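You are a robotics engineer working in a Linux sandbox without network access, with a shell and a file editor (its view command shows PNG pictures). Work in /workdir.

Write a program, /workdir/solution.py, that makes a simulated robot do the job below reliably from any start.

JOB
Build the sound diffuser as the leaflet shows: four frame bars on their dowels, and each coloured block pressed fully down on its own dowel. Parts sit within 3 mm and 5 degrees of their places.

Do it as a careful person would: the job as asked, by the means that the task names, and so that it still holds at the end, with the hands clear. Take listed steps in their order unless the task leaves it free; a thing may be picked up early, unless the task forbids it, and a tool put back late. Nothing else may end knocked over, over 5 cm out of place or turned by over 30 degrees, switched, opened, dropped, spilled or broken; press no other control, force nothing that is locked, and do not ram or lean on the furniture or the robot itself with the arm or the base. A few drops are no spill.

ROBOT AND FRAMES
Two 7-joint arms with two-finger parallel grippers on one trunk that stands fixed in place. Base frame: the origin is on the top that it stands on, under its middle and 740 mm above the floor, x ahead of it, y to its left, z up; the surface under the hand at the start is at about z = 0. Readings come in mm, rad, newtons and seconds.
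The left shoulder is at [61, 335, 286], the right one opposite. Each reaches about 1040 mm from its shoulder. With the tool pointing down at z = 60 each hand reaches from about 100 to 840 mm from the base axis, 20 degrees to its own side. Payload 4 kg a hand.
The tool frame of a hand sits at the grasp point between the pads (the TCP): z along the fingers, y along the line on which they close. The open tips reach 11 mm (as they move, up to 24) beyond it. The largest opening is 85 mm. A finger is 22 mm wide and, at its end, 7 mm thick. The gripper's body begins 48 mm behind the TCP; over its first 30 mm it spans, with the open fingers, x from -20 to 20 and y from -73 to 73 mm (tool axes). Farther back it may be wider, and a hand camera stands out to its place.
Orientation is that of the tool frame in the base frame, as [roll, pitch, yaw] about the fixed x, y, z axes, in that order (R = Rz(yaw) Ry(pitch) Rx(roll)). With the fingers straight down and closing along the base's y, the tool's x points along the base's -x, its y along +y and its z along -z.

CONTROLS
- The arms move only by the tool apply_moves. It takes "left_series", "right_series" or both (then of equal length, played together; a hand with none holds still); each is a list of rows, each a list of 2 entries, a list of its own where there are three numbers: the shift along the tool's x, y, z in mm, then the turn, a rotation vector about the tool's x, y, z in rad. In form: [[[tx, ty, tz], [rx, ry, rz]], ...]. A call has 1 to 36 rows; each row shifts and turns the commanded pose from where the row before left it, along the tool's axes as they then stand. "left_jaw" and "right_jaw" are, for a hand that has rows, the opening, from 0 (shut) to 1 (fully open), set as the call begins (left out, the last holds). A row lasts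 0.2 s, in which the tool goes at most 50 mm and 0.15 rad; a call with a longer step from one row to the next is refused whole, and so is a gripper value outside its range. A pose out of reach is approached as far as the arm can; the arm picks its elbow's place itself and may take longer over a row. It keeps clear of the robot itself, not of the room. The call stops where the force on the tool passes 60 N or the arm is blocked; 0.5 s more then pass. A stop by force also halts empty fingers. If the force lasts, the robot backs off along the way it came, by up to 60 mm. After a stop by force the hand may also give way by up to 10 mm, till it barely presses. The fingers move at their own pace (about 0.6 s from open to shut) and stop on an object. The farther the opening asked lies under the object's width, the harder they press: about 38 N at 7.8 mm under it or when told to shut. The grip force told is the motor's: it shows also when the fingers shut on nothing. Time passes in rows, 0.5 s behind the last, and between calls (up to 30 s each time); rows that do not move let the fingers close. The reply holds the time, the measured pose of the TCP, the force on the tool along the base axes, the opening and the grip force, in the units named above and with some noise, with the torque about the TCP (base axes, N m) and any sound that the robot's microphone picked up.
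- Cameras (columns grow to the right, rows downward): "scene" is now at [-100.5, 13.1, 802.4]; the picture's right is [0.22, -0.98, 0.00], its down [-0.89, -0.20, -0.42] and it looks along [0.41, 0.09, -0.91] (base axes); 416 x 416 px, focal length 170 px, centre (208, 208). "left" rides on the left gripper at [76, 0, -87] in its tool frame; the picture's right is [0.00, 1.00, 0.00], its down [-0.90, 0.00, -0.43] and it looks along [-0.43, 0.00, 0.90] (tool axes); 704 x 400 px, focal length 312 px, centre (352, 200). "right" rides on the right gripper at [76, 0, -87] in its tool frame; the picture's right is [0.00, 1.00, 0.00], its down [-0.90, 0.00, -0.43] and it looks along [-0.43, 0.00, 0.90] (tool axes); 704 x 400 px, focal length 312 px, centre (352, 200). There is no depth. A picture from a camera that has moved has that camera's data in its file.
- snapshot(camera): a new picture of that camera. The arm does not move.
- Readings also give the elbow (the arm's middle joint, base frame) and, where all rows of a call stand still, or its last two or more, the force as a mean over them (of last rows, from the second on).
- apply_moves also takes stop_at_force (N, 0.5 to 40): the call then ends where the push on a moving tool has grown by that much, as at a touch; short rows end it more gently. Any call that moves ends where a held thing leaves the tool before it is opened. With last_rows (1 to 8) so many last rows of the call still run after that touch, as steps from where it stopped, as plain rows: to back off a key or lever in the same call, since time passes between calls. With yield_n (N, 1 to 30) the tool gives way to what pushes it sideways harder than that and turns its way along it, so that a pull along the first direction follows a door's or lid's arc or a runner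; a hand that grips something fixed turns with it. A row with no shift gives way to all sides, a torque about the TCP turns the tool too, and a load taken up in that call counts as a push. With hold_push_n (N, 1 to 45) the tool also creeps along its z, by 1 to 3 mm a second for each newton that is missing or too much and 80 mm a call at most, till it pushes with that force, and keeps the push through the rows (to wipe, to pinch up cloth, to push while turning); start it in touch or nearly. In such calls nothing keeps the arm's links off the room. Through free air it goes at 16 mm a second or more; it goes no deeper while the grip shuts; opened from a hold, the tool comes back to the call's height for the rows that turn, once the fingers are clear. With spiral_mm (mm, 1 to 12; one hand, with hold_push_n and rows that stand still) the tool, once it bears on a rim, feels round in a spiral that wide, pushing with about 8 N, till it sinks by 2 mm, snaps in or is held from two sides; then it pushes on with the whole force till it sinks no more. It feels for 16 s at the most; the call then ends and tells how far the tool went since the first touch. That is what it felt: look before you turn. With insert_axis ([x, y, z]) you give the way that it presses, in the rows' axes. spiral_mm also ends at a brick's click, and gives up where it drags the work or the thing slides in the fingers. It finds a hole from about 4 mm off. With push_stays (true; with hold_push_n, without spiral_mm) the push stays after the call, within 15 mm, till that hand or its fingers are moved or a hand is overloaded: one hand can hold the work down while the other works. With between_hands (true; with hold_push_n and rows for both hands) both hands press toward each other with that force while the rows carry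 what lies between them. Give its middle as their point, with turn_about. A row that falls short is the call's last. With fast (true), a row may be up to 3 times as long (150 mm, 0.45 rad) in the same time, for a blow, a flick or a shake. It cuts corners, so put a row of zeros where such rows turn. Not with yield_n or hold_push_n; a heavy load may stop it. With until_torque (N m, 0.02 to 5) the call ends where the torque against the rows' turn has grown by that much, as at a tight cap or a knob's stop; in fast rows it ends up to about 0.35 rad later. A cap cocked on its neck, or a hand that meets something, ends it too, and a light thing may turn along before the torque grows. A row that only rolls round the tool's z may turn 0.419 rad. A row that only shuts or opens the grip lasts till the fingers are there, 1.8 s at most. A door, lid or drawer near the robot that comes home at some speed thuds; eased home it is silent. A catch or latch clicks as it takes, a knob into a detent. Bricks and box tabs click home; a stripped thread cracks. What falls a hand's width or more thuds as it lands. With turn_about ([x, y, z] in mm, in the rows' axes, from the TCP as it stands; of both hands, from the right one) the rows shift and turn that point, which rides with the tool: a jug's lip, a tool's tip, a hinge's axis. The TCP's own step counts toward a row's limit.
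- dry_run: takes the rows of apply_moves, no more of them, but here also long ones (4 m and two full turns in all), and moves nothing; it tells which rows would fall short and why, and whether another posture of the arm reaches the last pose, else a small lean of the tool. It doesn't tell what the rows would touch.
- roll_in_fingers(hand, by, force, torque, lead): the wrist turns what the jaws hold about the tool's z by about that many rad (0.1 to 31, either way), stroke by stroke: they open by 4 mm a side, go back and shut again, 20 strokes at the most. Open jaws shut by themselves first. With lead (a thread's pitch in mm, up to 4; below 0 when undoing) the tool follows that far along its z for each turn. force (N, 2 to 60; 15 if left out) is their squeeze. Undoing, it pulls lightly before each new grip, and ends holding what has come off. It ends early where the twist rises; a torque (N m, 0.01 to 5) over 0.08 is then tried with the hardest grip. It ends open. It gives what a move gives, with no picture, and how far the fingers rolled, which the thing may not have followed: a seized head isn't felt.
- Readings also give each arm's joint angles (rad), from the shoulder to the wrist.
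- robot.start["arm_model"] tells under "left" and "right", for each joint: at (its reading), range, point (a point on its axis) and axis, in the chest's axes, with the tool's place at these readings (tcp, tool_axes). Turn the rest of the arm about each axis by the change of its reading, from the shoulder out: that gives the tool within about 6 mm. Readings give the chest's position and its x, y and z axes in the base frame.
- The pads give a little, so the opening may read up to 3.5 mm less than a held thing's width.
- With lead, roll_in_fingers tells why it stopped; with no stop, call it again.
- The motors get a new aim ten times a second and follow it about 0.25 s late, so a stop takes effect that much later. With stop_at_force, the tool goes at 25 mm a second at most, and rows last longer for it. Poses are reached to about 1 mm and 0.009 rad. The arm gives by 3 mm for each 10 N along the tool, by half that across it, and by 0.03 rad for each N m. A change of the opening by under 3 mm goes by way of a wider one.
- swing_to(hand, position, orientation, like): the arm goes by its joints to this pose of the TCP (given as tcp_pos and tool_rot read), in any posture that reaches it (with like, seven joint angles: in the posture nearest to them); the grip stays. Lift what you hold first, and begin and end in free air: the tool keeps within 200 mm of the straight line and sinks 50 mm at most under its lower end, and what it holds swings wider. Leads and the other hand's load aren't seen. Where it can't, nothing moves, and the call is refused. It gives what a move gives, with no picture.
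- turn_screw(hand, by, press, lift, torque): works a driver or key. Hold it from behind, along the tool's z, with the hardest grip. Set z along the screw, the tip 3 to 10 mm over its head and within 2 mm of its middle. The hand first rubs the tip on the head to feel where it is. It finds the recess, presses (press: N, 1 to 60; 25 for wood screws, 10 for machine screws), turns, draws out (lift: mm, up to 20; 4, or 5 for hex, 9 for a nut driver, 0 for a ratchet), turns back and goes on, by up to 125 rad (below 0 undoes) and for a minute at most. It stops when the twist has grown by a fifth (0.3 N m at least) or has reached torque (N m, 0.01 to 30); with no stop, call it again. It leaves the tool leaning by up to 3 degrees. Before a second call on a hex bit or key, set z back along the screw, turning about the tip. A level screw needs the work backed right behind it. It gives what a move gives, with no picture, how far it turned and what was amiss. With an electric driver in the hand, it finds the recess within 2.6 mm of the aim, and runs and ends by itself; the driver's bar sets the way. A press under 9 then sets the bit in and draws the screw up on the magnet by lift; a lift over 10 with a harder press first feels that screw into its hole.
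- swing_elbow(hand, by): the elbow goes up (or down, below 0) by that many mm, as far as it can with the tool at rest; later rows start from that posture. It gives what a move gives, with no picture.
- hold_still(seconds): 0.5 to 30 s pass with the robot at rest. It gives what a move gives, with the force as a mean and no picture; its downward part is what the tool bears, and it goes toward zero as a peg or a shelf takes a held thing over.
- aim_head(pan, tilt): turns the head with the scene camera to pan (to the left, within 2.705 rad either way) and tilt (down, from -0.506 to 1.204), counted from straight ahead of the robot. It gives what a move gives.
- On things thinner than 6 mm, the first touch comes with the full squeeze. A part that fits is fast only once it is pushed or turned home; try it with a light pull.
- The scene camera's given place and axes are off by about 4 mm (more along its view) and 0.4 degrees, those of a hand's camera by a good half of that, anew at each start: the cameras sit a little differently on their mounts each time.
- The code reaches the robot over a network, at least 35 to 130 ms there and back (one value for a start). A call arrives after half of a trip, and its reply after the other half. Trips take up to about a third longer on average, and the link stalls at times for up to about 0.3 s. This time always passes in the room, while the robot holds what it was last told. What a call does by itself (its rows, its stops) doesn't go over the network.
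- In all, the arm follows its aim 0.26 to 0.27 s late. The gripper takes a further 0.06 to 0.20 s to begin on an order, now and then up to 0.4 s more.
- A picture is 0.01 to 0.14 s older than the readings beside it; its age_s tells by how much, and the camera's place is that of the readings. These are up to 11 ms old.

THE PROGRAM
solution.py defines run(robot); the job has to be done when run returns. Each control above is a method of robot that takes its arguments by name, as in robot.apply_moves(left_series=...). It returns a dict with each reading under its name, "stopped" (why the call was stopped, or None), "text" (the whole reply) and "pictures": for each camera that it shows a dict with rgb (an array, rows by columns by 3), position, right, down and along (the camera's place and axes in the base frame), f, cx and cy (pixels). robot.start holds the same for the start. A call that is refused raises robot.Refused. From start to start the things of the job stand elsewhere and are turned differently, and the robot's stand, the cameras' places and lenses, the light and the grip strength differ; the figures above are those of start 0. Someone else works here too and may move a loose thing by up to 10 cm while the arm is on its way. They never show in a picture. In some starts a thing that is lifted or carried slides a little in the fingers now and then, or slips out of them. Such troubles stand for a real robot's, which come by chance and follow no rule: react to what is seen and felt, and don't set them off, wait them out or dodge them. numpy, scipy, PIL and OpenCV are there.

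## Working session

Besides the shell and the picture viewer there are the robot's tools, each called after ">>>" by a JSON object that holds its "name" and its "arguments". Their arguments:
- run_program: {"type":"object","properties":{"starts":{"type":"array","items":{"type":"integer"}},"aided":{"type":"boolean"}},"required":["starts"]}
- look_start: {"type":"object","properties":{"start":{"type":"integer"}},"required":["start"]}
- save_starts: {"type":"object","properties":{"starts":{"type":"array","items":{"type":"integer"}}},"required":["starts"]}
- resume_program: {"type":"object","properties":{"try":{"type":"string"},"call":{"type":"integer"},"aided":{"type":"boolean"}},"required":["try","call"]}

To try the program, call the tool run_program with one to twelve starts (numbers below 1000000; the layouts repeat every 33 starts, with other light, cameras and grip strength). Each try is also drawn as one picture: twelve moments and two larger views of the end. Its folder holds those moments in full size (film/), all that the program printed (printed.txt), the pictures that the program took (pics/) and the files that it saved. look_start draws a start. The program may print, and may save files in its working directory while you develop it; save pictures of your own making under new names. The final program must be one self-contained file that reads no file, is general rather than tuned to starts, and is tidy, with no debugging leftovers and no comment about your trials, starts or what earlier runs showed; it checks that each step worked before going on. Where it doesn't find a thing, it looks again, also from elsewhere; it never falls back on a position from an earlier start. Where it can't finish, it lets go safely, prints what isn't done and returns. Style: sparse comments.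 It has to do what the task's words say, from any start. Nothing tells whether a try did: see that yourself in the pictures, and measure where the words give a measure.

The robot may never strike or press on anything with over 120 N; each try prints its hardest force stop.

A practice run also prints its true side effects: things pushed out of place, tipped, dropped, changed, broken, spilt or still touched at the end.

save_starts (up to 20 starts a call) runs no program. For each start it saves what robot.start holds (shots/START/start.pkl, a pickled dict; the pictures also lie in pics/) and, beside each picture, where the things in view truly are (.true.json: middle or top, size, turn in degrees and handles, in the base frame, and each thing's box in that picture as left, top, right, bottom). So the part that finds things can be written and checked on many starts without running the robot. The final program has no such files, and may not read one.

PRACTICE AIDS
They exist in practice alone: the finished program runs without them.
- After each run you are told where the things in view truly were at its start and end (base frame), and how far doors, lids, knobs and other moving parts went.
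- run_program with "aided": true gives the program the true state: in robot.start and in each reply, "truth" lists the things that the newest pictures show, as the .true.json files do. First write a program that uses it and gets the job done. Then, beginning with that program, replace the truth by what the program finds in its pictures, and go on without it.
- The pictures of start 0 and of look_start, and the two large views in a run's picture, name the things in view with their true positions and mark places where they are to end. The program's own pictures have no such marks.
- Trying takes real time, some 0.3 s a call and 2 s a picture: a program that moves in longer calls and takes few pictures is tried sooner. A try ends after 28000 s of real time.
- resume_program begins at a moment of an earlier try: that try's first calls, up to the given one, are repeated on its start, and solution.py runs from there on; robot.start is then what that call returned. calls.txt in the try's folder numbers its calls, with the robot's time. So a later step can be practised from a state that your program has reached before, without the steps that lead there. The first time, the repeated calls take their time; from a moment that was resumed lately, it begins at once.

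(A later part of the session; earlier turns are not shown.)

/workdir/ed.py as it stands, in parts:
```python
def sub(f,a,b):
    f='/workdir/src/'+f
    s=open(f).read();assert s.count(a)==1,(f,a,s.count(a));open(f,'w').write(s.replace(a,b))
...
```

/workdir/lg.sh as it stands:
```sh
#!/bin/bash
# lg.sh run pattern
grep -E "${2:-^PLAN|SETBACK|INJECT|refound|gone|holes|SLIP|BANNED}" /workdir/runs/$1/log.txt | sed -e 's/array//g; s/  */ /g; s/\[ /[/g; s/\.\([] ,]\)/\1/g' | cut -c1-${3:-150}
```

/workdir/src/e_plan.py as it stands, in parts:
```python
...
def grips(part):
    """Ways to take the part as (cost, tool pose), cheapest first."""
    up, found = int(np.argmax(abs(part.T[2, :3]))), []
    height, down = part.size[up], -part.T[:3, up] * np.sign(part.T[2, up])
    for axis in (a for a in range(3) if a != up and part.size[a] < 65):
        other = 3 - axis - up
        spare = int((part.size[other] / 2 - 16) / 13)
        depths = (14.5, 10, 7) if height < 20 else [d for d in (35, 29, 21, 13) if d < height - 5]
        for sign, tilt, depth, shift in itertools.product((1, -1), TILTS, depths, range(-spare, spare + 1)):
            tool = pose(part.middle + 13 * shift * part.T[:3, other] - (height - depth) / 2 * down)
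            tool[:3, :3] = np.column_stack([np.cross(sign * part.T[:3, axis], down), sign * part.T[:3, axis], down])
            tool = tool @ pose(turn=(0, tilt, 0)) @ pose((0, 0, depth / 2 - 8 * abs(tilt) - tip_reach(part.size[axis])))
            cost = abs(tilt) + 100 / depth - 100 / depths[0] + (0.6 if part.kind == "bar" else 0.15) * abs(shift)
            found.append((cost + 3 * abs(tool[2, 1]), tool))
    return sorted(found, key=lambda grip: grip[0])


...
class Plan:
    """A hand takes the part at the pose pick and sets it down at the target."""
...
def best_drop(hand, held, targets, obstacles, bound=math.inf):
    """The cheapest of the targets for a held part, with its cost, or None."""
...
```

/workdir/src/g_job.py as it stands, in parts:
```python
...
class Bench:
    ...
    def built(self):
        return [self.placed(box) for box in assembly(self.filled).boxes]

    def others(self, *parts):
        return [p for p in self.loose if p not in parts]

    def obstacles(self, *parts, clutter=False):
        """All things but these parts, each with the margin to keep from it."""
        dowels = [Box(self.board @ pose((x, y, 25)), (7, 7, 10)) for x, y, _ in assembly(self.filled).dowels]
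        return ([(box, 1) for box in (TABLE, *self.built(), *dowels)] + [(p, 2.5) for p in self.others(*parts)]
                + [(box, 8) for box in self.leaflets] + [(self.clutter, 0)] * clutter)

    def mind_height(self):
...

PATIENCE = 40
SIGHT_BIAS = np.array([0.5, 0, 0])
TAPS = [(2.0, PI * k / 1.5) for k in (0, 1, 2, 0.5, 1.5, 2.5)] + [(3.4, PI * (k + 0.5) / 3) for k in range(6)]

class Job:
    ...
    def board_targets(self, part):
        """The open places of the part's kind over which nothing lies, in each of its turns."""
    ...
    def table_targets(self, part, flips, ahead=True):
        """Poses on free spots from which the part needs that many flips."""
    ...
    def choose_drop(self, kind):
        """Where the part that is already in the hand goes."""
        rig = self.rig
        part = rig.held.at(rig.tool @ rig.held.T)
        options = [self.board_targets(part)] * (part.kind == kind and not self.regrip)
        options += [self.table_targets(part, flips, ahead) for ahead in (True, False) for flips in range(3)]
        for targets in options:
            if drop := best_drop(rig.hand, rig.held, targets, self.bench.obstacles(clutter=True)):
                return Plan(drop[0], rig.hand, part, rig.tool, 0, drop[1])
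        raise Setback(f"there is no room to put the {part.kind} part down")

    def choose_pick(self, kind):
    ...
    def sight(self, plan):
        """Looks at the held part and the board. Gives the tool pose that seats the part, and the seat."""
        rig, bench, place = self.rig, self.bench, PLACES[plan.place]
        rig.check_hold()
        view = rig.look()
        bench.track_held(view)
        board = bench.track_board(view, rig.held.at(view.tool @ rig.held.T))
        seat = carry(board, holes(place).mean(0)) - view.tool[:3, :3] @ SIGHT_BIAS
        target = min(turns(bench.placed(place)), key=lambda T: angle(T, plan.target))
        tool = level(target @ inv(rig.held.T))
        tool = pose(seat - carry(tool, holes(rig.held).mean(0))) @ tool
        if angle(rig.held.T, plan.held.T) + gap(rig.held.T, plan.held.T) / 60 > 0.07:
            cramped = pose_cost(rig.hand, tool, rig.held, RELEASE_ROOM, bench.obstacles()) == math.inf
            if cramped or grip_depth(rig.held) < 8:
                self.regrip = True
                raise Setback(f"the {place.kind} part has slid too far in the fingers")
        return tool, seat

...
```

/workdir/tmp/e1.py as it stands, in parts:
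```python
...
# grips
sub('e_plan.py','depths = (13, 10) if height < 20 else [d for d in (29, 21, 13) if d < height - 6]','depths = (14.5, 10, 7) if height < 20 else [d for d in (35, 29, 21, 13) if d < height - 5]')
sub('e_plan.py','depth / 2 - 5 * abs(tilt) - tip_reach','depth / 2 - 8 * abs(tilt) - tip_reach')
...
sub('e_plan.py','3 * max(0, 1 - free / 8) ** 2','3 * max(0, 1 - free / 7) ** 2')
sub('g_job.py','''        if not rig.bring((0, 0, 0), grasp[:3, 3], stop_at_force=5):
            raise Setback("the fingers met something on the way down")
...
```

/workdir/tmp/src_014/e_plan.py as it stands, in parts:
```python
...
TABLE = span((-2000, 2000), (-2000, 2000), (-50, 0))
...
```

View /workdir/runs/018_start27/film.png

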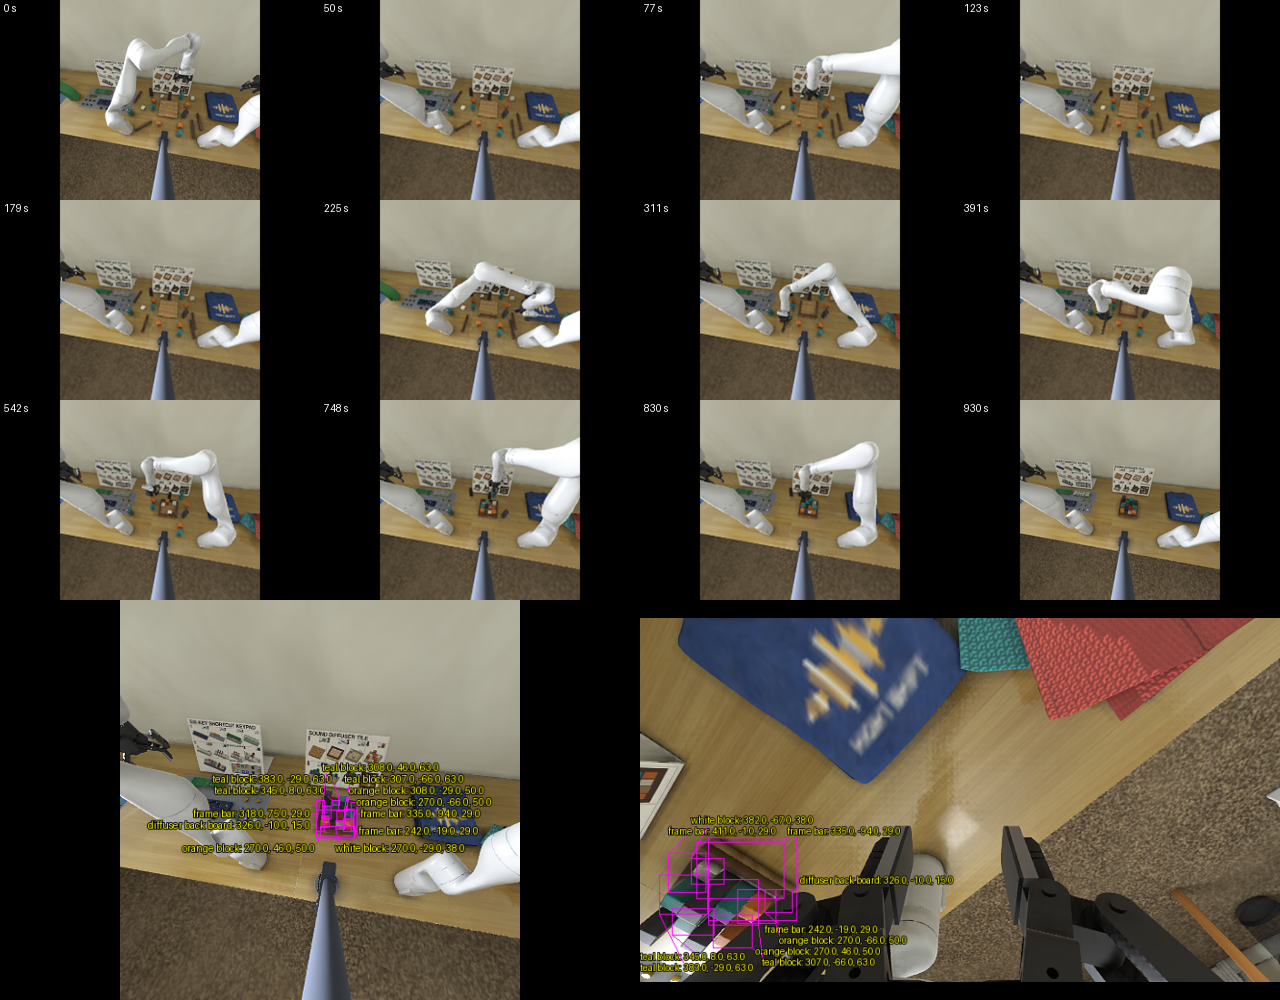

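```bash
cd /workdir && cat t8.py; python t8.py 018 | tail -30
```

```text
import glob,re,numpy as np,sys
D={}
for f in glob.glob('runs/%s*/log.txt'%sys.argv[1]):
    for l in open(f):
        m=re.match(r'  RESID (\w+) (\w+) \[(.*?)\] (\S+)',l)
        if m:D.setdefault(m[2],[]).append([*map(float,m[3].split()),float(m[4])]);D.setdefault(m[1],[]).append(D[m[2]][-1])
np.set_printoptions(precision=2,suppress=True)
for k,v in D.items():print(k,len(v),np.mean(v,0),np.std(v,0))
bar 24 [ 0.22 -0.24  0.09  0.  ] [0.84 0.52 1.22 0.  ]
right 51 [-0.1  -0.05 -0.05  0.  ] [0.47 0.46 0.78 0.  ]
left 57 [-0.1  -0.03  0.49  0.  ] [0.66 0.46 0.87 0.  ]
white 18 [ 0.02 -0.02 -0.19  0.  ] [0.44 0.28 0.58 0.  ]
orange 24 [-0.14 -0.01  0.53  0.  ] [0.39 0.43 0.82 0.  ]
teal 24 [-0.25  0.06  0.29  0.  ] [0.34 0.44 0.69 0.  ]
black 18 [-0.41  0.03  0.4   0.  ] [0.45 0.53 0.59 0.  ]
```

>>> {"name": "run_program", "arguments": {"starts": [30,31,41,42,51,52,53,54,35,36,37,38]}}

```text
start 30: the program ran to its end; ended at 886 s after 508 calls; force stops 0; side effects: none; picture: runs/019_start30/film.png
truly, at the start (base frame, mm): diffuser back board middle [318.0, 90.0, 15.0], turned -89.0 degrees; frame bar middle [312.0, 350.0, 9.0], turned -171.0 degrees; frame bar middle [224.0, -263.0, 9.0], turned 90.0 degrees; frame bar middle [427.0, 441.0, 9.0], turned 26.0 degrees; frame bar middle [144.0, -231.0, 9.0], turned 90.0 degrees; white block middle [461.0, 201.0, 18.0], turned -79.0 degrees; white block middle [406.0, -59.0, 18.0], turned 103.0 degrees; white block middle [289.0, 232.0, 18.0], turned -103.0 degrees; orange block middle [261.0, -69.0, 30.0], turned 17.0 degrees; orange block middle [378.0, 238.0, 30.0], turned 173.0 degrees; orange block middle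 [170.0, 238.0, 30.0], turned 134.0 degrees; orange block middle [480.0, 336.0, 30.0], turned 61.0 degrees; teal block middle [319.0, -231.0, 43.0], turned -93.0 degrees; teal block middle [183.0, 376.0, 43.0], turned -76.0 degrees; teal block middle [133.0, 90.0, 43.0], turned 155.0 degrees; teal block middle [97.0, 179.0, 43.0], turned 88.0 degrees
truly, at the end (base frame, mm): diffuser back board middle [318.0, 90.0, 15.0], turned -89.0 degrees; frame bar middle [403.0, 100.0, 29.0], turned 91.0 degrees; frame bar middle [234.0, 80.0, 29.0], turned 91.0 degrees; frame bar middle [309.0, 175.0, 29.0], turned 1.0 degrees; frame bar middle [328.0, 6.0, 29.0], turned 1.0 degrees; white block middle [262.0, 71.0, 38.0], turned 1.0 degrees; white block middle [336.0, 147.0, 38.0], turned 1.0 degrees; white block middle [375.0, 35.0, 38.0], turned -180.0 degrees; orange block middle [261.0, 146.0, 50.0], turned -89.0 degrees; orange block middle [300.0, 71.0, 50.0], turned -179.0 degrees; orange block middle [374.0, 110.0, 50.0], turned 90.0 degrees; orange block middle [263.0, 33.0, 50.0], turned 91.0 degrees; teal block middle [375.0, 72.0, 63.0], turned -89.0 degrees; teal block middle [300.0, 34.0, 63.0], turned -179.0 degrees; teal block middle [299.0, 146.0, 63.0], turned 1.0 degrees; teal block middle [337.0, 109.0, 63.0], turned 90.0 degrees
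fingers did not close on bar; All parts are fitted.

start 31: the program ran to its end; ended at 776 s after 461 calls; force stops 0; side effects: none; picture: runs/019_start31/film.png
truly, at the start (base frame, mm): diffuser back board middle [301.0, -47.0, 15.0], turned 7.0 degrees; frame bar middle [315.0, 265.0, 9.0], turned 179.0 degrees; frame bar middle [330.0, -281.0, 9.0], turned 168.0 degrees; frame bar middle [283.0, 337.0, 9.0], turned -172.0 degrees; frame bar middle [303.0, -339.0, 9.0], turned -178.0 degrees; white block middle [147.0, 196.0, 18.0], turned -67.0 degrees; white block middle [463.0, 14.0, 18.0], turned 25.0 degrees; white block middle [393.0, 134.0, 18.0], turned -74.0 degrees; orange block middle [477.0, -306.0, 30.0], turned -74.0 degrees; orange block middle [315.0, 102.0, 30.0], turned -178.0 degrees; orange block middle [141.0, 51.0, 30.0], turned 142.0 degrees; orange block middle [251.0, 146.0, 30.0], turned -153.0 degrees; teal block middle [200.0, -201.0, 43.0], turned 34.0 degrees; teal block middle [352.0, 208.0, 43.0], turned -122.0 degrees; teal block middle [65.0, -241.0, 43.0], turned 34.0 degrees; teal block middle [41.0, 120.0, 43.0], turned -167.0 degrees
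truly, at the end (base frame, mm): diffuser back board middle [301.0, -46.0, 15.0], turned 7.0 degrees; frame bar middle [281.0, 37.0, 29.0], turned 7.0 degrees; frame bar middle [384.0, -26.0, 29.0], turned 97.0 degrees; frame bar middle [320.0, -128.0, 29.0], turned 7.0 degrees; frame bar middle [218.0, -65.0, 29.0], turned -83.0 degrees; white block middle [243.0, -34.0, 38.0], turned -83.0 degrees; white block middle [327.0, -99.0, 38.0], turned -173.0 degrees; white block middle [350.0, 17.0, 38.0], turned -83.0 degrees; orange block middle [322.0, -62.0, 50.0], turned -83.0 degrees; orange block middle [252.0, -109.0, 50.0], turned -173.0 degrees; orange block middle [275.0, 7.0, 50.0], turned 97.0 degrees; orange block middle [364.0, -95.0, 50.0], turned 97.0 degrees; teal block middle [280.0, -30.0, 63.0], turned 97.0 degrees; teal block middle [247.0, -72.0, 63.0], turned -173.0 degrees; teal block middle [359.0, -58.0, 63.0], turned 97.0 degrees; teal block middle [312.0, 12.0, 63.0], turned -83.0 degrees
All parts are fitted.

start 41: the program ran to its end; ended at 841 s after 480 calls; force stops 0; side effects: none; picture: runs/019_start41/film.png
truly, at the start (base frame, mm): diffuser back board middle [333.0, 107.0, 15.0], turned -91.0 degrees; frame bar middle [390.0, 322.0, 9.0], turned -174.0 degrees; frame bar middle [304.0, -173.0, 9.0], turned -178.0 degrees; frame bar middle [373.0, 436.0, 9.0], turned 163.0 degrees; frame bar middle [344.0, -234.0, 9.0], turned 9.0 degrees; white block middle [126.0, 255.0, 18.0], turned 9.0 degrees; white block middle [471.0, -164.0, 18.0], turned 108.0 degrees; white block middle [476.0, 190.0, 18.0], turned 141.0 degrees; orange block middle [91.0, 126.0, 30.0], turned 34.0 degrees; orange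 block middle [187.0, 247.0, 30.0], turned -76.0 degrees; orange block middle [332.0, -56.0, 30.0], turned 44.0 degrees; orange block middle [161.0, 175.0, 30.0], turned -132.0 degrees; teal block middle [113.0, -145.0, 43.0], turned 114.0 degrees; teal block middle [352.0, 252.0, 43.0], turned 97.0 degrees; teal block middle [188.0, -115.0, 43.0], turned 15.0 degrees; teal block middle [255.0, 292.0, 43.0], turned 158.0 degrees
truly, at the end (base frame, mm): diffuser back board middle [332.0, 106.0, 15.0], turned -91.0 degrees; frame bar middle [339.0, 20.0, 29.0], turned 179.0 degrees; frame bar middle [325.0, 190.0, 29.0], turned -2.0 degrees; frame bar middle [417.0, 112.0, 29.0], turned 89.0 degrees; frame bar middle [247.0, 99.0, 29.0], turned 89.0 degrees; white block middle [387.0, 48.0, 38.0], turned -92.0 degrees; white block middle [352.0, 161.0, 38.0], turned -91.0 degrees; white block middle [275.0, 88.0, 38.0], turned 88.0 degrees; orange block middle [275.0, 51.0, 50.0], turned 89.0 degrees; orange block middle [277.0, 163.0, 50.0], turned 179.0 degrees; orange block middle [313.0, 87.0, 50.0], turned -2.0 degrees; orange block middle [389.0, 123.0, 50.0], turned 89.0 degrees; teal block middle [312.0, 50.0, 63.0], turned -1.0 degrees; teal block middle [315.0, 162.0, 63.0], turned -1.0 degrees; teal block middle [388.0, 85.0, 63.0], turned -1.0 degrees; teal block middle [351.0, 124.0, 63.0], turned 89.0 degrees
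orange is not where it was; All parts are fitted.

start 42: the program ran to its end; ended at 902 s after 483 calls; force stops 0; side effects: none; picture: runs/019_start42/film.png
truly, at the start (base frame, mm): diffuser back board middle [325.0, 190.0, 15.0], turned -90.0 degrees; frame bar middle [334.0, 453.0, 9.0], turned 177.0 degrees; frame bar middle [315.0, -62.0, 9.0], turned 162.0 degrees; frame bar middle [337.0, 536.0, 9.0], turned 6.0 degrees; frame bar middle [337.0, -137.0, 9.0], turned 172.0 degrees; white block middle [148.0, -108.0, 18.0], turned 125.0 degrees; white block middle [269.0, 367.0, 18.0], turned 41.0 degrees; orange block middle [427.0, 55.0, 30.0], turned 142.0 degrees; orange block middle [193.0, 345.0, 30.0], turned 22.0 degrees; orange block middle [102.0, 101.0, 30.0], turned 72.0 degrees; teal block middle [167.0, 209.0, 43.0], turned 173.0 degrees; teal block middle [450.0, 391.0, 43.0], turned -27.0 degrees; teal block middle [285.0, 17.0, 43.0], turned 122.0 degrees; teal block middle [469.0, 313.0, 43.0], turned -18.0 degrees; black block middle [517.0, -118.0, 55.0], turned 1.0 degrees; black block middle [343.0, 368.0, 55.0], turned -33.0 degrees
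truly, at the end (base frame, mm): diffuser back board middle [327.0, 189.0, 15.0], turned -90.0 degrees; frame bar middle [337.0, 105.0, 29.0], turned 180.0 degrees; frame bar middle [318.0, 274.0, 29.0], turned 0.0 degrees; frame bar middle [412.0, 199.0, 29.0], turned -90.0 degrees; frame bar middle [243.0, 181.0, 29.0], turned -90.0 degrees; white block middle [271.0, 170.0, 38.0], turned 180.0 degrees; white block middle [346.0, 246.0, 38.0], turned 90.0 degrees; white block middle [384.0, 133.0, 38.0], turned 0.0 degrees; orange block middle [309.0, 170.0, 50.0], turned 0.0 degrees; orange block middle [271.0, 245.0, 50.0], turned -90.0 degrees; orange block middle [384.0, 208.0, 50.0], turned -90.0 degrees; orange block middle [271.0, 133.0, 50.0], turned -180.0 degrees; teal block middle [309.0, 133.0, 63.0], turned 90.0 degrees; teal block middle [309.0, 245.0, 63.0], turned 0.0 degrees; teal block middle [346.0, 208.0, 63.0], turned 179.0 degrees; teal block middle [384.0, 171.0, 63.0], turned 180.0 degrees
fingers met something on way down; All parts are fitted.

start 51: the program ran to its end; ended at 984 s after 537 calls; force stops 0; side effects: none; picture: runs/019_start51/film.png
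truly, at the start (base frame, mm): diffuser back board middle [325.0, -10.0, 15.0], turned -90.0 degrees; frame bar middle [259.0, 246.0, 9.0], turned 157.0 degrees; frame bar middle [298.0, -254.0, 9.0], turned -155.0 degrees; frame bar middle [450.0, 335.0, 9.0], turned -158.0 degrees; frame bar middle [286.0, -349.0, 9.0], turned 178.0 degrees; white block middle [462.0, 137.0, 18.0], turned 13.0 degrees; white block middle [385.0, -160.0, 18.0], turned -52.0 degrees; white block middle [430.0, 258.0, 18.0], turned 162.0 degrees; orange block middle [155.0, -203.0, 30.0], turned 156.0 degrees; orange block middle [113.0, 113.0, 30.0], turned -153.0 degrees; orange block middle [78.0, -162.0, 30.0], turned -117.0 degrees; orange block middle [183.0, 69.0, 30.0], turned -167.0 degrees; teal block middle [130.0, -20.0, 43.0], turned -71.0 degrees; teal block middle [117.0, 186.0, 43.0], turned -140.0 degrees; teal block middle [149.0, -109.0, 43.0], turned 14.0 degrees; teal block middle [186.0, 136.0, 43.0], turned 46.0 degrees
truly, at the end (base frame, mm): diffuser back board middle [324.0, -9.0, 15.0], turned -89.0 degrees; frame bar middle [240.0, -19.0, 29.0], turned -89.0 degrees; frame bar middle [408.0, 0.0, 29.0], turned 91.0 degrees; frame bar middle [334.0, -94.0, 29.0], turned 1.0 degrees; frame bar middle [314.0, 75.0, 29.0], turned -179.0 degrees; white block middle [342.0, 47.0, 38.0], turned 0.0 degrees; white block middle [268.0, -29.0, 38.0], turned 0.0 degrees; white block middle [381.0, -65.0, 38.0], turned 90.0 degrees; orange block middle [380.0, 10.0, 50.0], turned 0.0 degrees; orange block middle [268.0, -66.0, 50.0], turned -89.0 degrees; orange block middle [305.0, -28.0, 50.0], turned 90.0 degrees; orange block middle [267.0, 46.0, 50.0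], turned -180.0 degrees; teal block middle [380.0, -28.0, 63.0], turned -89.0 degrees; teal block middle [305.0, 47.0, 63.0], turned -180.0 degrees; teal block middle [306.0, -66.0, 63.0], turned -180.0 degrees; teal block middle [343.0, 10.0, 63.0], turned -90.0 degrees
teal slipped out; All parts are fitted.

start 52: the program ran to its end; ended at 854 s after 480 calls; force stops 0; side effects: none; picture: runs/019_start52/film.png
truly, at the start (base frame, mm): diffuser back board middle [333.0, 175.0, 15.0], turned -88.0 degrees; frame bar middle [367.0, 478.0, 9.0], turned -180.0 degrees; frame bar middle [363.0, -52.0, 9.0], turned -166.0 degrees; frame bar middle [84.0, 410.0, 9.0], turned -6.0 degrees; frame bar middle [417.0, -137.0, 9.0], turned -173.0 degrees; white block middle [234.0, 448.0, 18.0], turned -2.0 degrees; white block middle [139.0, 254.0, 18.0], turned -15.0 degrees; white block middle [331.0, 425.0, 18.0], turned -77.0 degrees; orange block middle [146.0, -103.0, 30.0], turned -176.0 degrees; orange block middle [424.0, 412.0, 30.0], turned 159.0 degrees; orange block middle [373.0, 34.0, 30.0], turned 39.0 degrees; orange block middle [321.0, 534.0, 30.0], turned 141.0 degrees; teal block middle [467.0, 70.0, 43.0], turned -101.0 degrees; teal block middle [288.0, 325.0, 43.0], turned 29.0 degrees; teal block middle [474.0, 272.0, 43.0], turned 80.0 degrees; teal block middle [177.0, 326.0, 43.0], turned 51.0 degrees
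truly, at the end (base frame, mm): diffuser back board middle [332.0, 175.0, 15.0], turned -89.0 degrees; frame bar middle [322.0, 260.0, 29.0], turned -179.0 degrees; frame bar middle [416.0, 186.0, 29.0], turned -89.0 degrees; frame bar middle [343.0, 91.0, 29.0], turned -179.0 degrees; frame bar middle [248.0, 164.0, 29.0], turned -89.0 degrees; white block middle [277.0, 155.0, 38.0], turned 1.0 degrees; white block middle [390.0, 120.0, 38.0], turned -179.0 degrees; white block middle [350.0, 232.0, 38.0], turned -179.0 degrees; orange block middle [314.0, 156.0, 50.0], turned -90.0 degrees; orange block middle [277.0, 118.0, 50.0], turned 1.0 degrees; orange block middle [388.0, 195.0, 50.0], turned -89.0 degrees; orange block middle [275.0, 230.0, 50.0], turned -179.0 degrees; teal block middle [312.0, 231.0, 63.0], turned 1.0 degrees; teal block middle [315.0, 118.0, 63.0], turned -89.0 degrees; teal block middle [389.0, 158.0, 63.0], turned -89.0 degrees; teal block middle [351.0, 194.0, 63.0], turned 91.0 degrees
All parts are fitted.

start 53: the simulator could not run this start; take another

start 54: the simulator could not run this start; take another

start 35: the program ran to its end; ended at 865 s after 492 calls; force stops 0; side effects: none; picture: runs/019_start35/film.png
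truly, at the start (base frame, mm): diffuser back board middle [334.0, -22.0, 15.0], turned -95.0 degrees; frame bar middle [299.0, 357.0, 9.0], turned -176.0 degrees; frame bar middle [389.0, -251.0, 9.0], turned -7.0 degrees; frame bar middle [262.0, 302.0, 9.0], turned 179.0 degrees; frame bar middle [368.0, -338.0, 9.0], turned 169.0 degrees; white block middle [363.0, 153.0, 18.0], turned -147.0 degrees; white block middle [496.0, -310.0, 18.0], turned 25.0 degrees; white block middle [137.0, 199.0, 18.0], turned 108.0 degrees; orange block middle [138.0, -209.0, 30.0], turned -135.0 degrees; orange block middle [473.0, 173.0, 30.0], turned 16.0 degrees; orange block middle [98.0, -121.0, 30.0], turned 179.0 degrees; orange block middle [140.0, 124.0, 30.0], turned -46.0 degrees; teal block middle [287.0, -187.0, 43.0], turned -142.0 degrees; teal block middle [210.0, 120.0, 43.0], turned 177.0 degrees; teal block middle [353.0, -187.0, 43.0], turned -153.0 degrees; teal block middle [280.0, 195.0, 43.0], turned 35.0 degrees
truly, at the end (base frame, mm): diffuser back board middle [335.0, -21.0, 15.0], turned -95.0 degrees; frame bar middle [333.0, 64.0, 29.0], turned 175.0 degrees; frame bar middle [338.0, -106.0, 29.0], turned 176.0 degrees; frame bar middle [250.0, -24.0, 29.0], turned 85.0 degrees; frame bar middle [421.0, -19.0, 29.0], turned 85.0 degrees; white block middle [359.0, 33.0, 38.0], turned 175.0 degrees; white block middle [278.0, -35.0, 38.0], turned -95.0 degrees; white block middle [387.0, -82.0, 38.0], turned -4.0 degrees; orange block middle [315.0, -38.0, 50.0], turned 85.0 degrees; orange block middle [275.0, -73.0, 50.0], turned -95.0 degrees; orange block middle [284.0, 39.0, 50.0], turned 85.0 degrees; orange block middle [393.0,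 -7.0, 50.0], turned 175.0 degrees; teal block middle [321.0, 36.0, 63.0], turned -95.0 degrees; teal block middle [312.0, -76.0, 63.0], turned 85.0 degrees; teal block middle [390.0, -44.0, 63.0], turned -95.0 degrees; teal block middle [356.0, -4.0, 63.0], turned -95.0 degrees
orange is not where it was; All parts are fitted.

start 36: the program ran to its end; ended at 898 s after 478 calls; force stops 0; side effects: none; picture: runs/019_start36/film.png
truly, at the start (base frame, mm): diffuser back board middle [336.0, -112.0, 15.0], turned -89.0 degrees; frame bar middle [325.0, 179.0, 9.0], turned 176.0 degrees; frame bar middle [323.0, -388.0, 9.0], turned 174.0 degrees; frame bar middle [497.0, 199.0, 9.0], turned 50.0 degrees; frame bar middle [361.0, -445.0, 9.0], turned 179.0 degrees; white block middle [115.0, 162.0, 18.0], turned -161.0 degrees; white block middle [132.0, 9.0, 18.0], turned 1.0 degrees; white block middle [159.0, 90.0, 18.0], turned -91.0 degrees; orange block middle [162.0, -393.0, 30.0], turned -42.0 degrees; orange block middle [196.0, -39.0, 30.0], turned 82.0 degrees; orange block middle [432.0, -254.0, 30.0], turned 91.0 degrees; orange block middle [322.0, 115.0, 30.0], turned 77.0 degrees; teal block middle [151.0, -128.0, 43.0], turned -69.0 degrees; teal block middle [231.0, 246.0, 43.0], turned -89.0 degrees; teal block middle [350.0, -294.0, 43.0], turned 150.0 degrees; teal block middle [338.0, 246.0, 43.0], turned 24.0 degrees
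truly, at the end (base frame, mm): diffuser back board middle [334.0, -112.0, 15.0], turned -90.0 degrees; frame bar middle [343.0, -196.0, 29.0], turned 0.0 degrees; frame bar middle [325.0, -27.0, 29.0], turned 180.0 degrees; frame bar middle [250.0, -121.0, 29.0], turned 90.0 degrees; frame bar middle [419.0, -102.0, 29.0], turned 90.0 degrees; white block middle [278.0, -130.0, 38.0], turned -1.0 degrees; white block middle [390.0, -168.0, 38.0], turned -91.0 degrees; white block middle [353.0, -55.0, 38.0], turned -90.0 degrees; orange block middle [278.0, -168.0, 50.0], turned -179.0 degrees; orange block middle [278.0, -55.0, 50.0], turned 90.0 degrees; orange block middle [315.0, -130.0, 50.0], turned -1.0 degrees; orange block middle [390.0, -93.0, 50.0], turned -90.0 degrees; teal block middle [390.0, -130.0, 63.0], turned -90.0 degrees; teal block middle [353.0, -93.0, 63.0], turned -180.0 degrees; teal block middle [315.0, -168.0, 63.0], turned 90.0 degrees; teal block middle [315.0, -55.0, 63.0], turned -90.0 degrees
All parts are fitted.

start 37: the program ran to its end; ended at 820 s after 468 calls; force stops 0; side effects: none; picture: runs/019_start37/film.png
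truly, at the start (base frame, mm): diffuser back board middle [324.0, 91.0, 15.0], turned -88.0 degrees; frame bar middle [484.0, 421.0, 9.0], turned 119.0 degrees; frame bar middle [291.0, -186.0, 9.0], turned 179.0 degrees; frame bar middle [335.0, 403.0, 9.0], turned 170.0 degrees; frame bar middle [170.0, -136.0, 9.0], turned 93.0 degrees; white block middle [457.0, 281.0, 18.0], turned -69.0 degrees; white block middle [166.0, 25.0, 18.0], turned -28.0 degrees; white block middle [350.0, 475.0, 18.0], turned 104.0 degrees; orange block middle [481.0, -4.0, 30.0], turned -139.0 degrees; orange block middle [477.0, 177.0, 30.0], turned 29.0 degrees; orange block middle [292.0, -50.0, 30.0], turned 171.0 degrees; orange block middle [371.0, 241.0, 30.0], turned -10.0 degrees; teal block middle [280.0, -114.0, 43.0], turned 165.0 degrees; teal block middle [256.0, 247.0, 43.0], turned -10.0 degrees; teal block middle [239.0, -242.0, 43.0], turned -88.0 degrees; teal block middle [349.0, 307.0, 43.0], turned 142.0 degrees
truly, at the end (base frame, mm): diffuser back board middle [324.0, 92.0, 15.0], turned -88.0 degrees; frame bar middle [240.0, 80.0, 29.0], turned 92.0 degrees; frame bar middle [336.0, 8.0, 29.0], turned -178.0 degrees; frame bar middle [313.0, 177.0, 29.0], turned -178.0 degrees; frame bar middle [409.0, 104.0, 29.0], turned -88.0 degrees; white block middle [341.0, 149.0, 38.0], turned -88.0 degrees; white block middle [382.0, 38.0, 38.0], turned -178.0 degrees; white block middle [269.0, 71.0, 38.0], turned 92.0 degrees; orange block middle [266.0, 146.0, 50.0], turned 91.0 degrees; orange block middle [270.0, 34.0, 50.0], turned -178.0 degrees; orange block middle [306.0, 73.0, 50.0], turned 92.0 degrees; orange block middle [380.0, 113.0, 50.0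], turned -88.0 degrees; teal block middle [304.0, 148.0, 63.0], turned 2.0 degrees; teal block middle [307.0, 35.0, 63.0], turned -178.0 degrees; teal block middle [381.0, 75.0, 63.0], turned -88.0 degrees; teal block middle [343.0, 111.0, 63.0], turned -178.0 degrees
All parts are fitted.

start 38: the program ran to its end; ended at 1220 s after 624 calls; force stops 0; side effects: none; picture: runs/019_start38/film.png
truly, at the start (base frame, mm): diffuser back board middle [314.0, 88.0, 15.0], turned -91.0 degrees; frame bar middle [305.0, 326.0, 9.0], turned -4.0 degrees; frame bar middle [268.0, -174.0, 9.0], turned -167.0 degrees; frame bar middle [286.0, 437.0, 9.0], turned -179.0 degrees; frame bar middle [285.0, -231.0, 9.0], turned -2.0 degrees; white block middle [89.0, 162.0, 18.0], turned 176.0 degrees; white block middle [451.0, 86.0, 18.0], turned 116.0 degrees; white block middle [419.0, 258.0, 18.0], turned 172.0 degrees; orange block middle [162.0, 114.0, 30.0], turned -153.0 degrees; orange block middle [174.0, 358.0, 30.0], turned 0.0 degrees; orange block middle [452.0, -3.0, 30.0], turned -169.0 degrees; orange block middle [346.0, 243.0, 30.0], turned -141.0 degrees; teal block middle [320.0, -49.0, 43.0], turned 31.0 degrees; teal block middle [478.0, 400.0, 43.0], turned 100.0 degrees; teal block middle [203.0, -83.0, 43.0], turned -122.0 degrees; teal block middle [277.0, 252.0, 43.0], turned -88.0 degrees
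truly, at the end (base frame, mm): diffuser back board middle [314.0, 90.0, 15.0], turned -92.0 degrees; frame bar middle [321.0, 5.0, 29.0], turned -1.0 degrees; frame bar middle [399.0, 97.0, 29.0], turned -92.0 degrees; frame bar middle [229.0, 83.0, 29.0], turned 88.0 degrees; frame bar middle [308.0, 175.0, 29.0], turned -2.0 degrees; white block middle [369.0, 33.0, 38.0], turned 89.0 degrees; white block middle [334.0, 146.0, 38.0], turned -2.0 degrees; white block middle [257.0, 73.0, 38.0], turned 179.0 degrees; orange block middle [371.0, 108.0, 50.0], turned 88.0 degrees; orange block middle [256.0, 36.0, 50.0], turned -92.0 degrees; orange block middle [295.0, 72.0, 50.0], turned 88.0 degrees; orange block middle [260.0, 148.0, 50.0], turned 88.0 degrees; teal block middle [370.0, 70.0, 63.0], turned -1.0 degrees; teal block middle [297.0, 147.0, 63.0], turned -2.0 degrees; teal block middle [333.0, 109.0, 63.0], turned -92.0 degrees; teal block middle [294.0, 35.0, 63.0], turned 179.0 degrees
bar slipped out; bar slipped out; bar slipped out; black has slid too far in fingers; All parts are fitted.
```

```bash
cd /workdir; df -h /workdir /tmp | cat; free -m; ls runs | grep 019; du -sh runs; ls runs/019_start53 runs/019_start54 2>&1 | head; for s in 30 41 42 51 35 38; do echo "== $s"; ./lg.sh 019_start$s 'SETBACK|INJECT|refound|gone|holes|BANNED|DRY' 150; done; grep -c tap runs/019*/log.txt | tr '\n' ' '
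```

```text
Filesystem      Size  Used Avail Use% Mounted on
/dev/vda        252G  5.1G   77G   7% /
/dev/vda        252G  5.1G   77G   7% /
               total        used        free      shared  buff/cache   available
Mem:            3984         308        3741          13         118        3676
Swap:              0           0           0
019_start30
019_start31
019_start35
019_start36
019_start37
019_start38
019_start41
019_start42
019_start51
019_start52
019_start53
019_start54
3.5G	runs
runs/019_start53:
log.txt
pics
printed.txt
solution.py

runs/019_start54:
log.txt
pics
printed.txt
== 30
SETBACK the fingers did not close on the bar part
gone bar [430.38 440.89 9 ] 0.0
refound [('bar', ([463, 377, 9]), ([0, 0, -1]), 0.88)] {'bar': 1}
 holes bar [-1 -0 -0 1] [0 0.01 0.04 0.04] [3.58 0.4 0 0 ]
 holes bar [-1 -0 -0 1] [0 0 0.04 0.04] [5.6 1.46 0 0 ]
 holes bar [-1 -0 -0 1] [0 0 0.01 0.04] [7.61 1.45 0.97 0 ]
== 41
DRY right hand would fall short: row 9, 10 (row 9: the arm would meet the other arm; short by 133.0 mm and 0.0 rad; another posture of the arm reaches
BANNED
SETBACK the orange part is not where it was
gone orange [91.49 125.77 30 ] 0.0
refound [('orange', ([151, 139, 30]), ([-0, -0, 1]), 0.91)] {'orange': 1}
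 holes orange [1 -1] [0.04 0 ] [0 2.41]
== 42
SETBACK the fingers met something on the way down
gone bar [315.79 -67.47 9 ] 0.05
refound [('bar', ([239, -51, 9]), ([0, 0, 1]), 0.89)] {'bar': 1}
 holes bar [1 0 0 -1] [0.04 0.04 0.04 0 ] [0 0 0 2.81]
 holes bar [1 0 0 -1] [0.04 0.04 0.04 0 ] [0 0 0.78 4.85]
 holes bar [1 0 0 -1] [0.04 0.01 0.04 0 ] [0 0.86 0.78 7.14]
== 51
SETBACK the teal part slipped out
refound [('teal', ([111, -37, 18]), ([-1, 0, 0]), 0.83)] {'teal': 1}
 holes teal [0 -0] [0.04 0.04] [0 0]
 holes teal [0 -0] [0.54 0.04] [0.64 0 ]
== 35
SETBACK the orange part is not where it was
gone orange [473.75 173.23 30 ] 0.0
refound [('orange', ([437, 225, 30]), ([0, -0, 1]), 0.79)] {'orange': 1}
 holes orange [1 -1] [0.04 0 ] [0 2.31]
== 38
SETBACK the bar part slipped out
refound [('bar', ([286, -202, 9]), ([0, 0, -1]), 0.89)] {'bar': 1}
 holes bar [-1 -0 -0 1] [1.46 0.04 0.04 0.04] [3.58 0 0 0 ]
SETBACK the bar part slipped out
refound [('bar', ([320, -186, 9]), ([-0, 1, 0]), 0.85)] {'bar': 1}
 holes bar [0 -1 1 -0] [0.04 0 0.04 0.04] [0 2.87 0 0 ]
 holes bar [0 -1 1 -0] [0.04 0 0.04 0.01] [0 4.53 0 0.84]
 holes bar [0 -1 1 -0] [0.01 0 0.04 0.01] [0.77 5.86 0 0.84]
SETBACK the bar part slipped out
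refound [('bar', ([322, -183, 9]), ([-0, -1, -0]), 0.89)] {'bar': 1}
 holes bar [-0 1 -1 0] [0.04 0.04 0 0.04] [0 0 3.69 0 ]
 holes bar [-0 1 -1 0] [0.01 0.04 0 0.04] [0.82 0 5.38 0 ]
 holes bar [-0 1 -1 0] [0.01 0.04 0 0.01] [0.82 0 6.7 0.78]
SETBACK the black part has slid too far in the fingers
refound [] {}
 holes black [1 -1] [0.04 0 ] [0 2.3]
runs/019_start30/log.txt:16 runs/019_start31/log.txt:6 runs/019_start35/log.txt:18 runs/019_start36/log.txt:16 runs/019_start37/log.txt:11 runs/019_start38/log.txt:38 runs/019_start41/log.txt:6 runs/019_start42/log.txt:4 runs/019_start51/log.txt:11 runs/019_start52/log.txt:5 runs/019_start53/log.txt:0 runs/019_start54/log.txt:4 
```

```bash
cd /workdir && for s in 53 54; do echo "== $s"; cat runs/019_start$s/printed.txt | tail -5; ls runs/019_start$s/pics | wc -l; tail -4 runs/019_start$s/log.txt | cut -c1-200; ls -l --time-style=full-iso runs/019_start$s/log.txt; done; ls -l --time-style=full-iso runs/019*/log.txt | awk '{print $7,$9}'; dmesg 2>/dev/null | tail -5; uptime; ps aux --sort=-rss | head -5 | cut -c1-150
```

```text
== 53
bar has slid too far in fingers; there is no room to put bar down; there is no room to put bar down; there is no room to put bar down; there is no room to put bar down; there is no room to put bar down; there is no room to put bar down; there is no room to put bar down; there is no room to put bar down; there is no room to put bar down; there is no room to put bar down; there is no room to put bar down; there is no room to put bar down; there is no room to put bar down; there is no room to put bar down; there is no room to put bar down; 136
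SETBACK there is no room to put the bar part down
      mv 366.9 r [212.9 199.6 290. ] e [ 0.5 -0.9  0.3] [ 2.  2. 12.] F [0.5, 0.5, -0.9] w 17.8 q3 -0.88  
    pic 63
      mv 371.2 r [212.9 199.6 290. ] e [-0.1 -0.4  1.3] [ 3.  3. 15.] F [-0.6, 0.2, -0.1] w 17.8 q3 -0.52  
-rw-r--r-- 1 agent agent 10688 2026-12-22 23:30:06.862300818 +0000 runs/019_start53/log.txt
== 54
orange is not where it was; 134
      mv 452.8 r [236.4 308.7  84.8] e [-0.8  1.2  0.3] [-0.  2.  4.] F [-0.6, 0.2, -0.6] w 52.6 q3 -0.44  
      mv 454.8 r [237.  307.4  49.2] e [-0.5  0.6 -1.4] [-0.  2.  4.] F [-0.6, -0.3, -0.9] w 52.6 q3 -0.42  
      mv 456.6 r [237.  307.4  49.2] e [-0.8  0.6 -1.3] [-0.  2.  4.] F [-0.6, 0.3, -0.8] w 35.8 q3 -0.42  
      mv 458.3 r [237.  307.4 189.3] e [-0.9 -0.  -0.5] [-2.  1.  6.] F [0.3, -0.4, -0.9] w 35.8 q3 -0.46  
-rw-r--r-- 1 agent agent 29870 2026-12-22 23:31:25.841175234 +0000 runs/019_start54/log.txt
23:57:12.281240460 runs/019_start30/log.txt
23:54:48.349234389 runs/019_start31/log.txt
23:55:22.453235828 runs/019_start35/log.txt
23:56:06.233237674 runs/019_start36/log.txt
23:55:17.389235614 runs/019_start37/log.txt
00:02:58.457255061 runs/019_start38/log.txt
23:54:33.829233777 runs/019_start41/log.txt
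23:56:44.433239286 runs/019_start42/log.txt
23:58:46.597244438 runs/019_start51/log.txt
23:55:44.525236759 runs/019_start52/log.txt
23:30:06.862300818 runs/019_start53/log.txt
23:31:25.841175234 runs/019_start54/log.txt
 00:12:11 up  6:41,  0 users,  load average: 0.00, 0.36, 4.72
USER       PID %CPU %MEM    VSZ   RSS TTY      STAT START   TIME COMMAND
root         1  0.5  0.3  66084 13728 ?        S<Ll Dec22   2:06 /process_api --firecracker-init --addr 0.0.0.0:2024 --max-ws-buffer-size 32768 --bloc
agent    12138  0.0  0.1   7112  4224 ?        R    00:12   0:00 ps aux --sort=-rss
agent      444  0.0  0.0   6264  3740 ?        Ss   Dec22   0:00 bash /dev/fd/3
```

```bash
cd /workdir && grep -n -v '^      mv' runs/019_start53/log.txt | head -50 | cut -c1-220; ls runs/019_start53/pics | sed -n 28,44p | tr '\n' ' '
```

```text
4:    pic 0
6:    pic 1
8:    pic 2
10:    pic 3
12:    pic 4
14:    pic 5
16:    pic 6
17:calibrated [297.38 185.4 ] -92.33 0.96 0.97 [ 1.34  0.75 -3.84]
20:    pic 7
22:    pic 8
24:    pic 9
26:    pic 10
28:    pic 11
30:    pic 12
32:    pic 13
33:calibrated [296.1  185.99] -92.11 0.95 0.93 [ 1.37 -0.59  0.38]
34:found 18 [(0.55, 'white'), (0.57, 'bar'), (0.57, 'orange')]
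35:PLAN bar right [ 295. -141.    9.] 2 [212. 180.  29.] 3.8 (3.11, -0.15) (-1.61, -0.15) [-12.59   0.    21.62] 16.0 
37:    pic 14
38:  part [0.93 0.19 0.  ] 0.04 0.83
40:    pic 15
41:  part [-0.07 -0.19  0.  ] 0.07 0.88
47:    pic 16
48:  held [-2.44 -0.24  0.53] [-0.07 -0.03 -0.19] 0.96 0.96 
49:  board [-0.3  -0.3   0.35] -0.05 0.9 264
51:    pic 17
52:  held [-0.42  0.08  0.08] [-0.03  0.02 -0.06] 0.96 0.96 
53:  board [-0.02  0.01 -0.09] 0.01 0.85 178
54:SETBACK the bar part has slid too far in the fingers
57:    pic 18
59:    pic 19
61:    pic 20
62:update board [296.   186.45] -92.21 0.95 554
63:refound [] {}
64:SETBACK there is no room to put the bar part down
66:    pic 21
68:    pic 22
70:    pic 23
71:update board [296.18 186.47] -92.2 0.96 561
72:refound [] {}
73:SETBACK there is no room to put the bar part down
75:    pic 24
77:    pic 25
79:    pic 26
80:update board [296.08 186.5 ] -92.19 0.95 557
81:refound [] {}
82:SETBACK there is no room to put the bar part down
84:    pic 27
86:    pic 28
88:    pic 29
036_right.png 039_right.json 039_right.png 041_right.json 041_right.png 044_right.json 044_right.png 048_right.json 048_right.png 050_right.json 050_right.png 058_right.json 058_right.png 061_right.json 061_right.png 065_right.json 065_right.png 
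```

```bash
cd /workdir && sed -n 35,56p runs/019_start53/log.txt | cut -c1-200; grep -h "^PLAN bar" runs/01[89]*/log.txt | sed 's/.*) \[/[/' | awk '{print $(NF-1)}' | sort | uniq -c | sort -rn | head
```

```text
PLAN bar right [ 295. -141.    9.] 2 [212. 180.  29.] 3.8 (3.11, -0.15) (-1.61, -0.15) [-12.59   0.    21.62] 16.0 
      mv 86.9 r [ 310.6 -141.6  166.1] e [-0.7  0.6  1.5] [ 1. -4. -0.] F [0.6, -0.4, -1.2] w 34.3 q3 -0.15  
    pic 14
  part [0.93 0.19 0.  ] 0.04 0.83
      mv 88.2 r [ 311.5 -141.4   73.5] e [-2.9 -0.1 -1.5] [-2.  0. -1.] F [0.6, 0.2, 0.9] w 34.3 q3 -0.13  
    pic 15
  part [-0.07 -0.19  0.  ] 0.07 0.88
      mv 89.1 r [ 311.5 -141.6   64.5] e [-2.  -0.9  0.3] [-1. -2. -2.] F [0.4, -0.4, 1.6] w 34.3 q3 -0.13  
      mv 91.1 r [ 313.9 -140.9   27.9] e [-1.8 -2.4 -2.3] [-1. -2. -2.] F [0.0, -0.2, 0.3] w 34.3 q3 -0.12  
      mv 92.9 r [ 313.9 -140.9   27.9] e [-1.7 -2.4 -2.1] [-1. -2. -2.] F [0.3, 0.4, 0.7] w 17.8 q3 -0.12  
      mv 94.8 r [ 313.9 -140.9  168.2] e [-2.7 -1.4  1.8] [-1. -2. -2.] F [0.8, 0.3, 0.3] w 17.8 q3 -0.14  
      mv 98.7 r [212.1 195.7 168.2] e [0.2 1.1 2.4] [ 1. -2. -2.] F [1.0, 0.5, 0.2] w 17.8 q3 -0.49  
    pic 16
  held [-2.44 -0.24  0.53] [-0.07 -0.03 -0.19] 0.96 0.96 
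  board [-0.3  -0.3   0.35] -0.05 0.9 264
      mv 100.8 r [212.1 198.4  78.5] e [-0.7 -1.3  0. ] [-2. -2.  3.] F [-0.4, -0.1, -0.4] w 17.8 q3 -0.45  
    pic 17
  held [-0.42  0.08  0.08] [-0.03  0.02 -0.06] 0.96 0.96 
  board [-0.02  0.01 -0.09] 0.01 0.85 178
SETBACK the bar part has slid too far in the fingers
      mv 103.3 r [212.1 198.4 168.3] e [ 0.8  0.5 -1.4] [ 0. -2.  3.] F [-0.2, -0.6, -0.4] w 17.8 q3 -0.48  
      mv 106.7 r [212.8 198.8 290. ] e [ 1.7 -0.7 -0.4] [-2. -3.  0.] F [0.4, -0.3, 0.2] w 17.8 q3 -0.88  
     17 20.81]
     13 18.49]
     11 24.15]
      9 23.56]
      7 17.73]
      3 21.62]
      3 19.67]
      2 52.72]
      2 25.5]
      2 22.99]
```

```bash
cd /workdir && cat ed.py tmp/v.py && python - <<'E'
from ed import *
sub('e_plan.py','(14.5, 10, 7)','(13.5, 10, 7)')
sub('g_job.py','''        options = [self.board_targets(part)] * (part.kind == kind and not self.regrip)
        options += [self.table_targets(part, flips, ahead) for ahead in (True, False) for flips in range(3)]
        for targets in options:
            if drop := best_drop(rig.hand, rig.held, targets, self.bench.obstacles(clutter=True)):
                return Plan(drop[0], rig.hand, part, rig.tool, 0, drop[1])
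''','''        options = [self.board_targets(part)] * (part.kind == kind and not self.regrip)
        options += [self.table_targets(part, flips, ahead) for ahead in (True, False) for flips in range(3)]
        for give, targets in itertools.product((GIVE, 10 * GIVE), options):
            obstacles = self.bench.obstacles(clutter=True, give=give)
            if (drop := best_drop(rig.hand, rig.held, targets, obstacles)) and (give == GIVE or drop[1].place is None):
                return Plan(drop[0], rig.hand, part, rig.tool, 0, drop[1])
''')
sub('g_job.py','''    def obstacles(self, *parts, clutter=False):
        """All things but these parts, each with the margin to keep from it."""
''','''    def obstacles(self, *parts, clutter=False, give=0):
        """All things but these parts, each with the margin to keep from it. give lessens that of the ground."""
''')
sub('g_job.py','''        return ([(box, 1) for box in (TABLE, *self.built(), *dowels)] + [(p, 2.5) for p in self.others(*parts)]
                + [(box, 8) for box in self.leaflets] + [(self.clutter, 0)] * clutter)
''','''        plate, *seated = self.built()
        return ([(box, 1 - give) for box in (TABLE, plate)] + [(box, 1) for box in seated + dowels]
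                + [(part, 2.5) for part in self.others(*parts)] + [(box, 8) for box in self.leaflets]
                + [(self.clutter, 0)] * clutter)
''')
sub('g_job.py','RELEASE_ROOM, bench.obstacles()) == math.inf','RELEASE_ROOM, bench.obstacles(give=GIVE)) == math.inf')
sub('g_job.py','PATIENCE = 40\n','PATIENCE = 40\nGIVE = 2.5\n')
E
python -c "import dev" && python tmp/v.py 017_start19 0.9 114 115 116 153 154 155
```

```text
def sub(f,a,b):
    f='/workdir/src/'+f
    s=open(f).read();assert s.count(a)==1,(f,a,s.count(a));open(f,'w').write(s.replace(a,b))
def between(f,a,b,new):
    f='/workdir/src/'+f
    s=open(f).read();assert s.count(a)==1,(f,a,s.count(a));i=s.index(a);j=s.index(b,i+1) if b else len(s);open(f,'w').write(s[:i]+new+s[j:])
def add(f,t): open('/workdir/src/'+f,'a').write(t)
import sys;sys.path.insert(0,'/workdir')
from dev import *
R=Run(sys.argv[1]);ims=[]
for i in map(int,sys.argv[3:]):
    v=R[i];im=draw(v,v.loose);im=draw(v,v.load,im,(255,0,255));cv2.putText(im,str(i),(5,25),0,.9,(255,255,0),2);ims.append(im)
grid(ims,2,s=float(sys.argv[2]))
```

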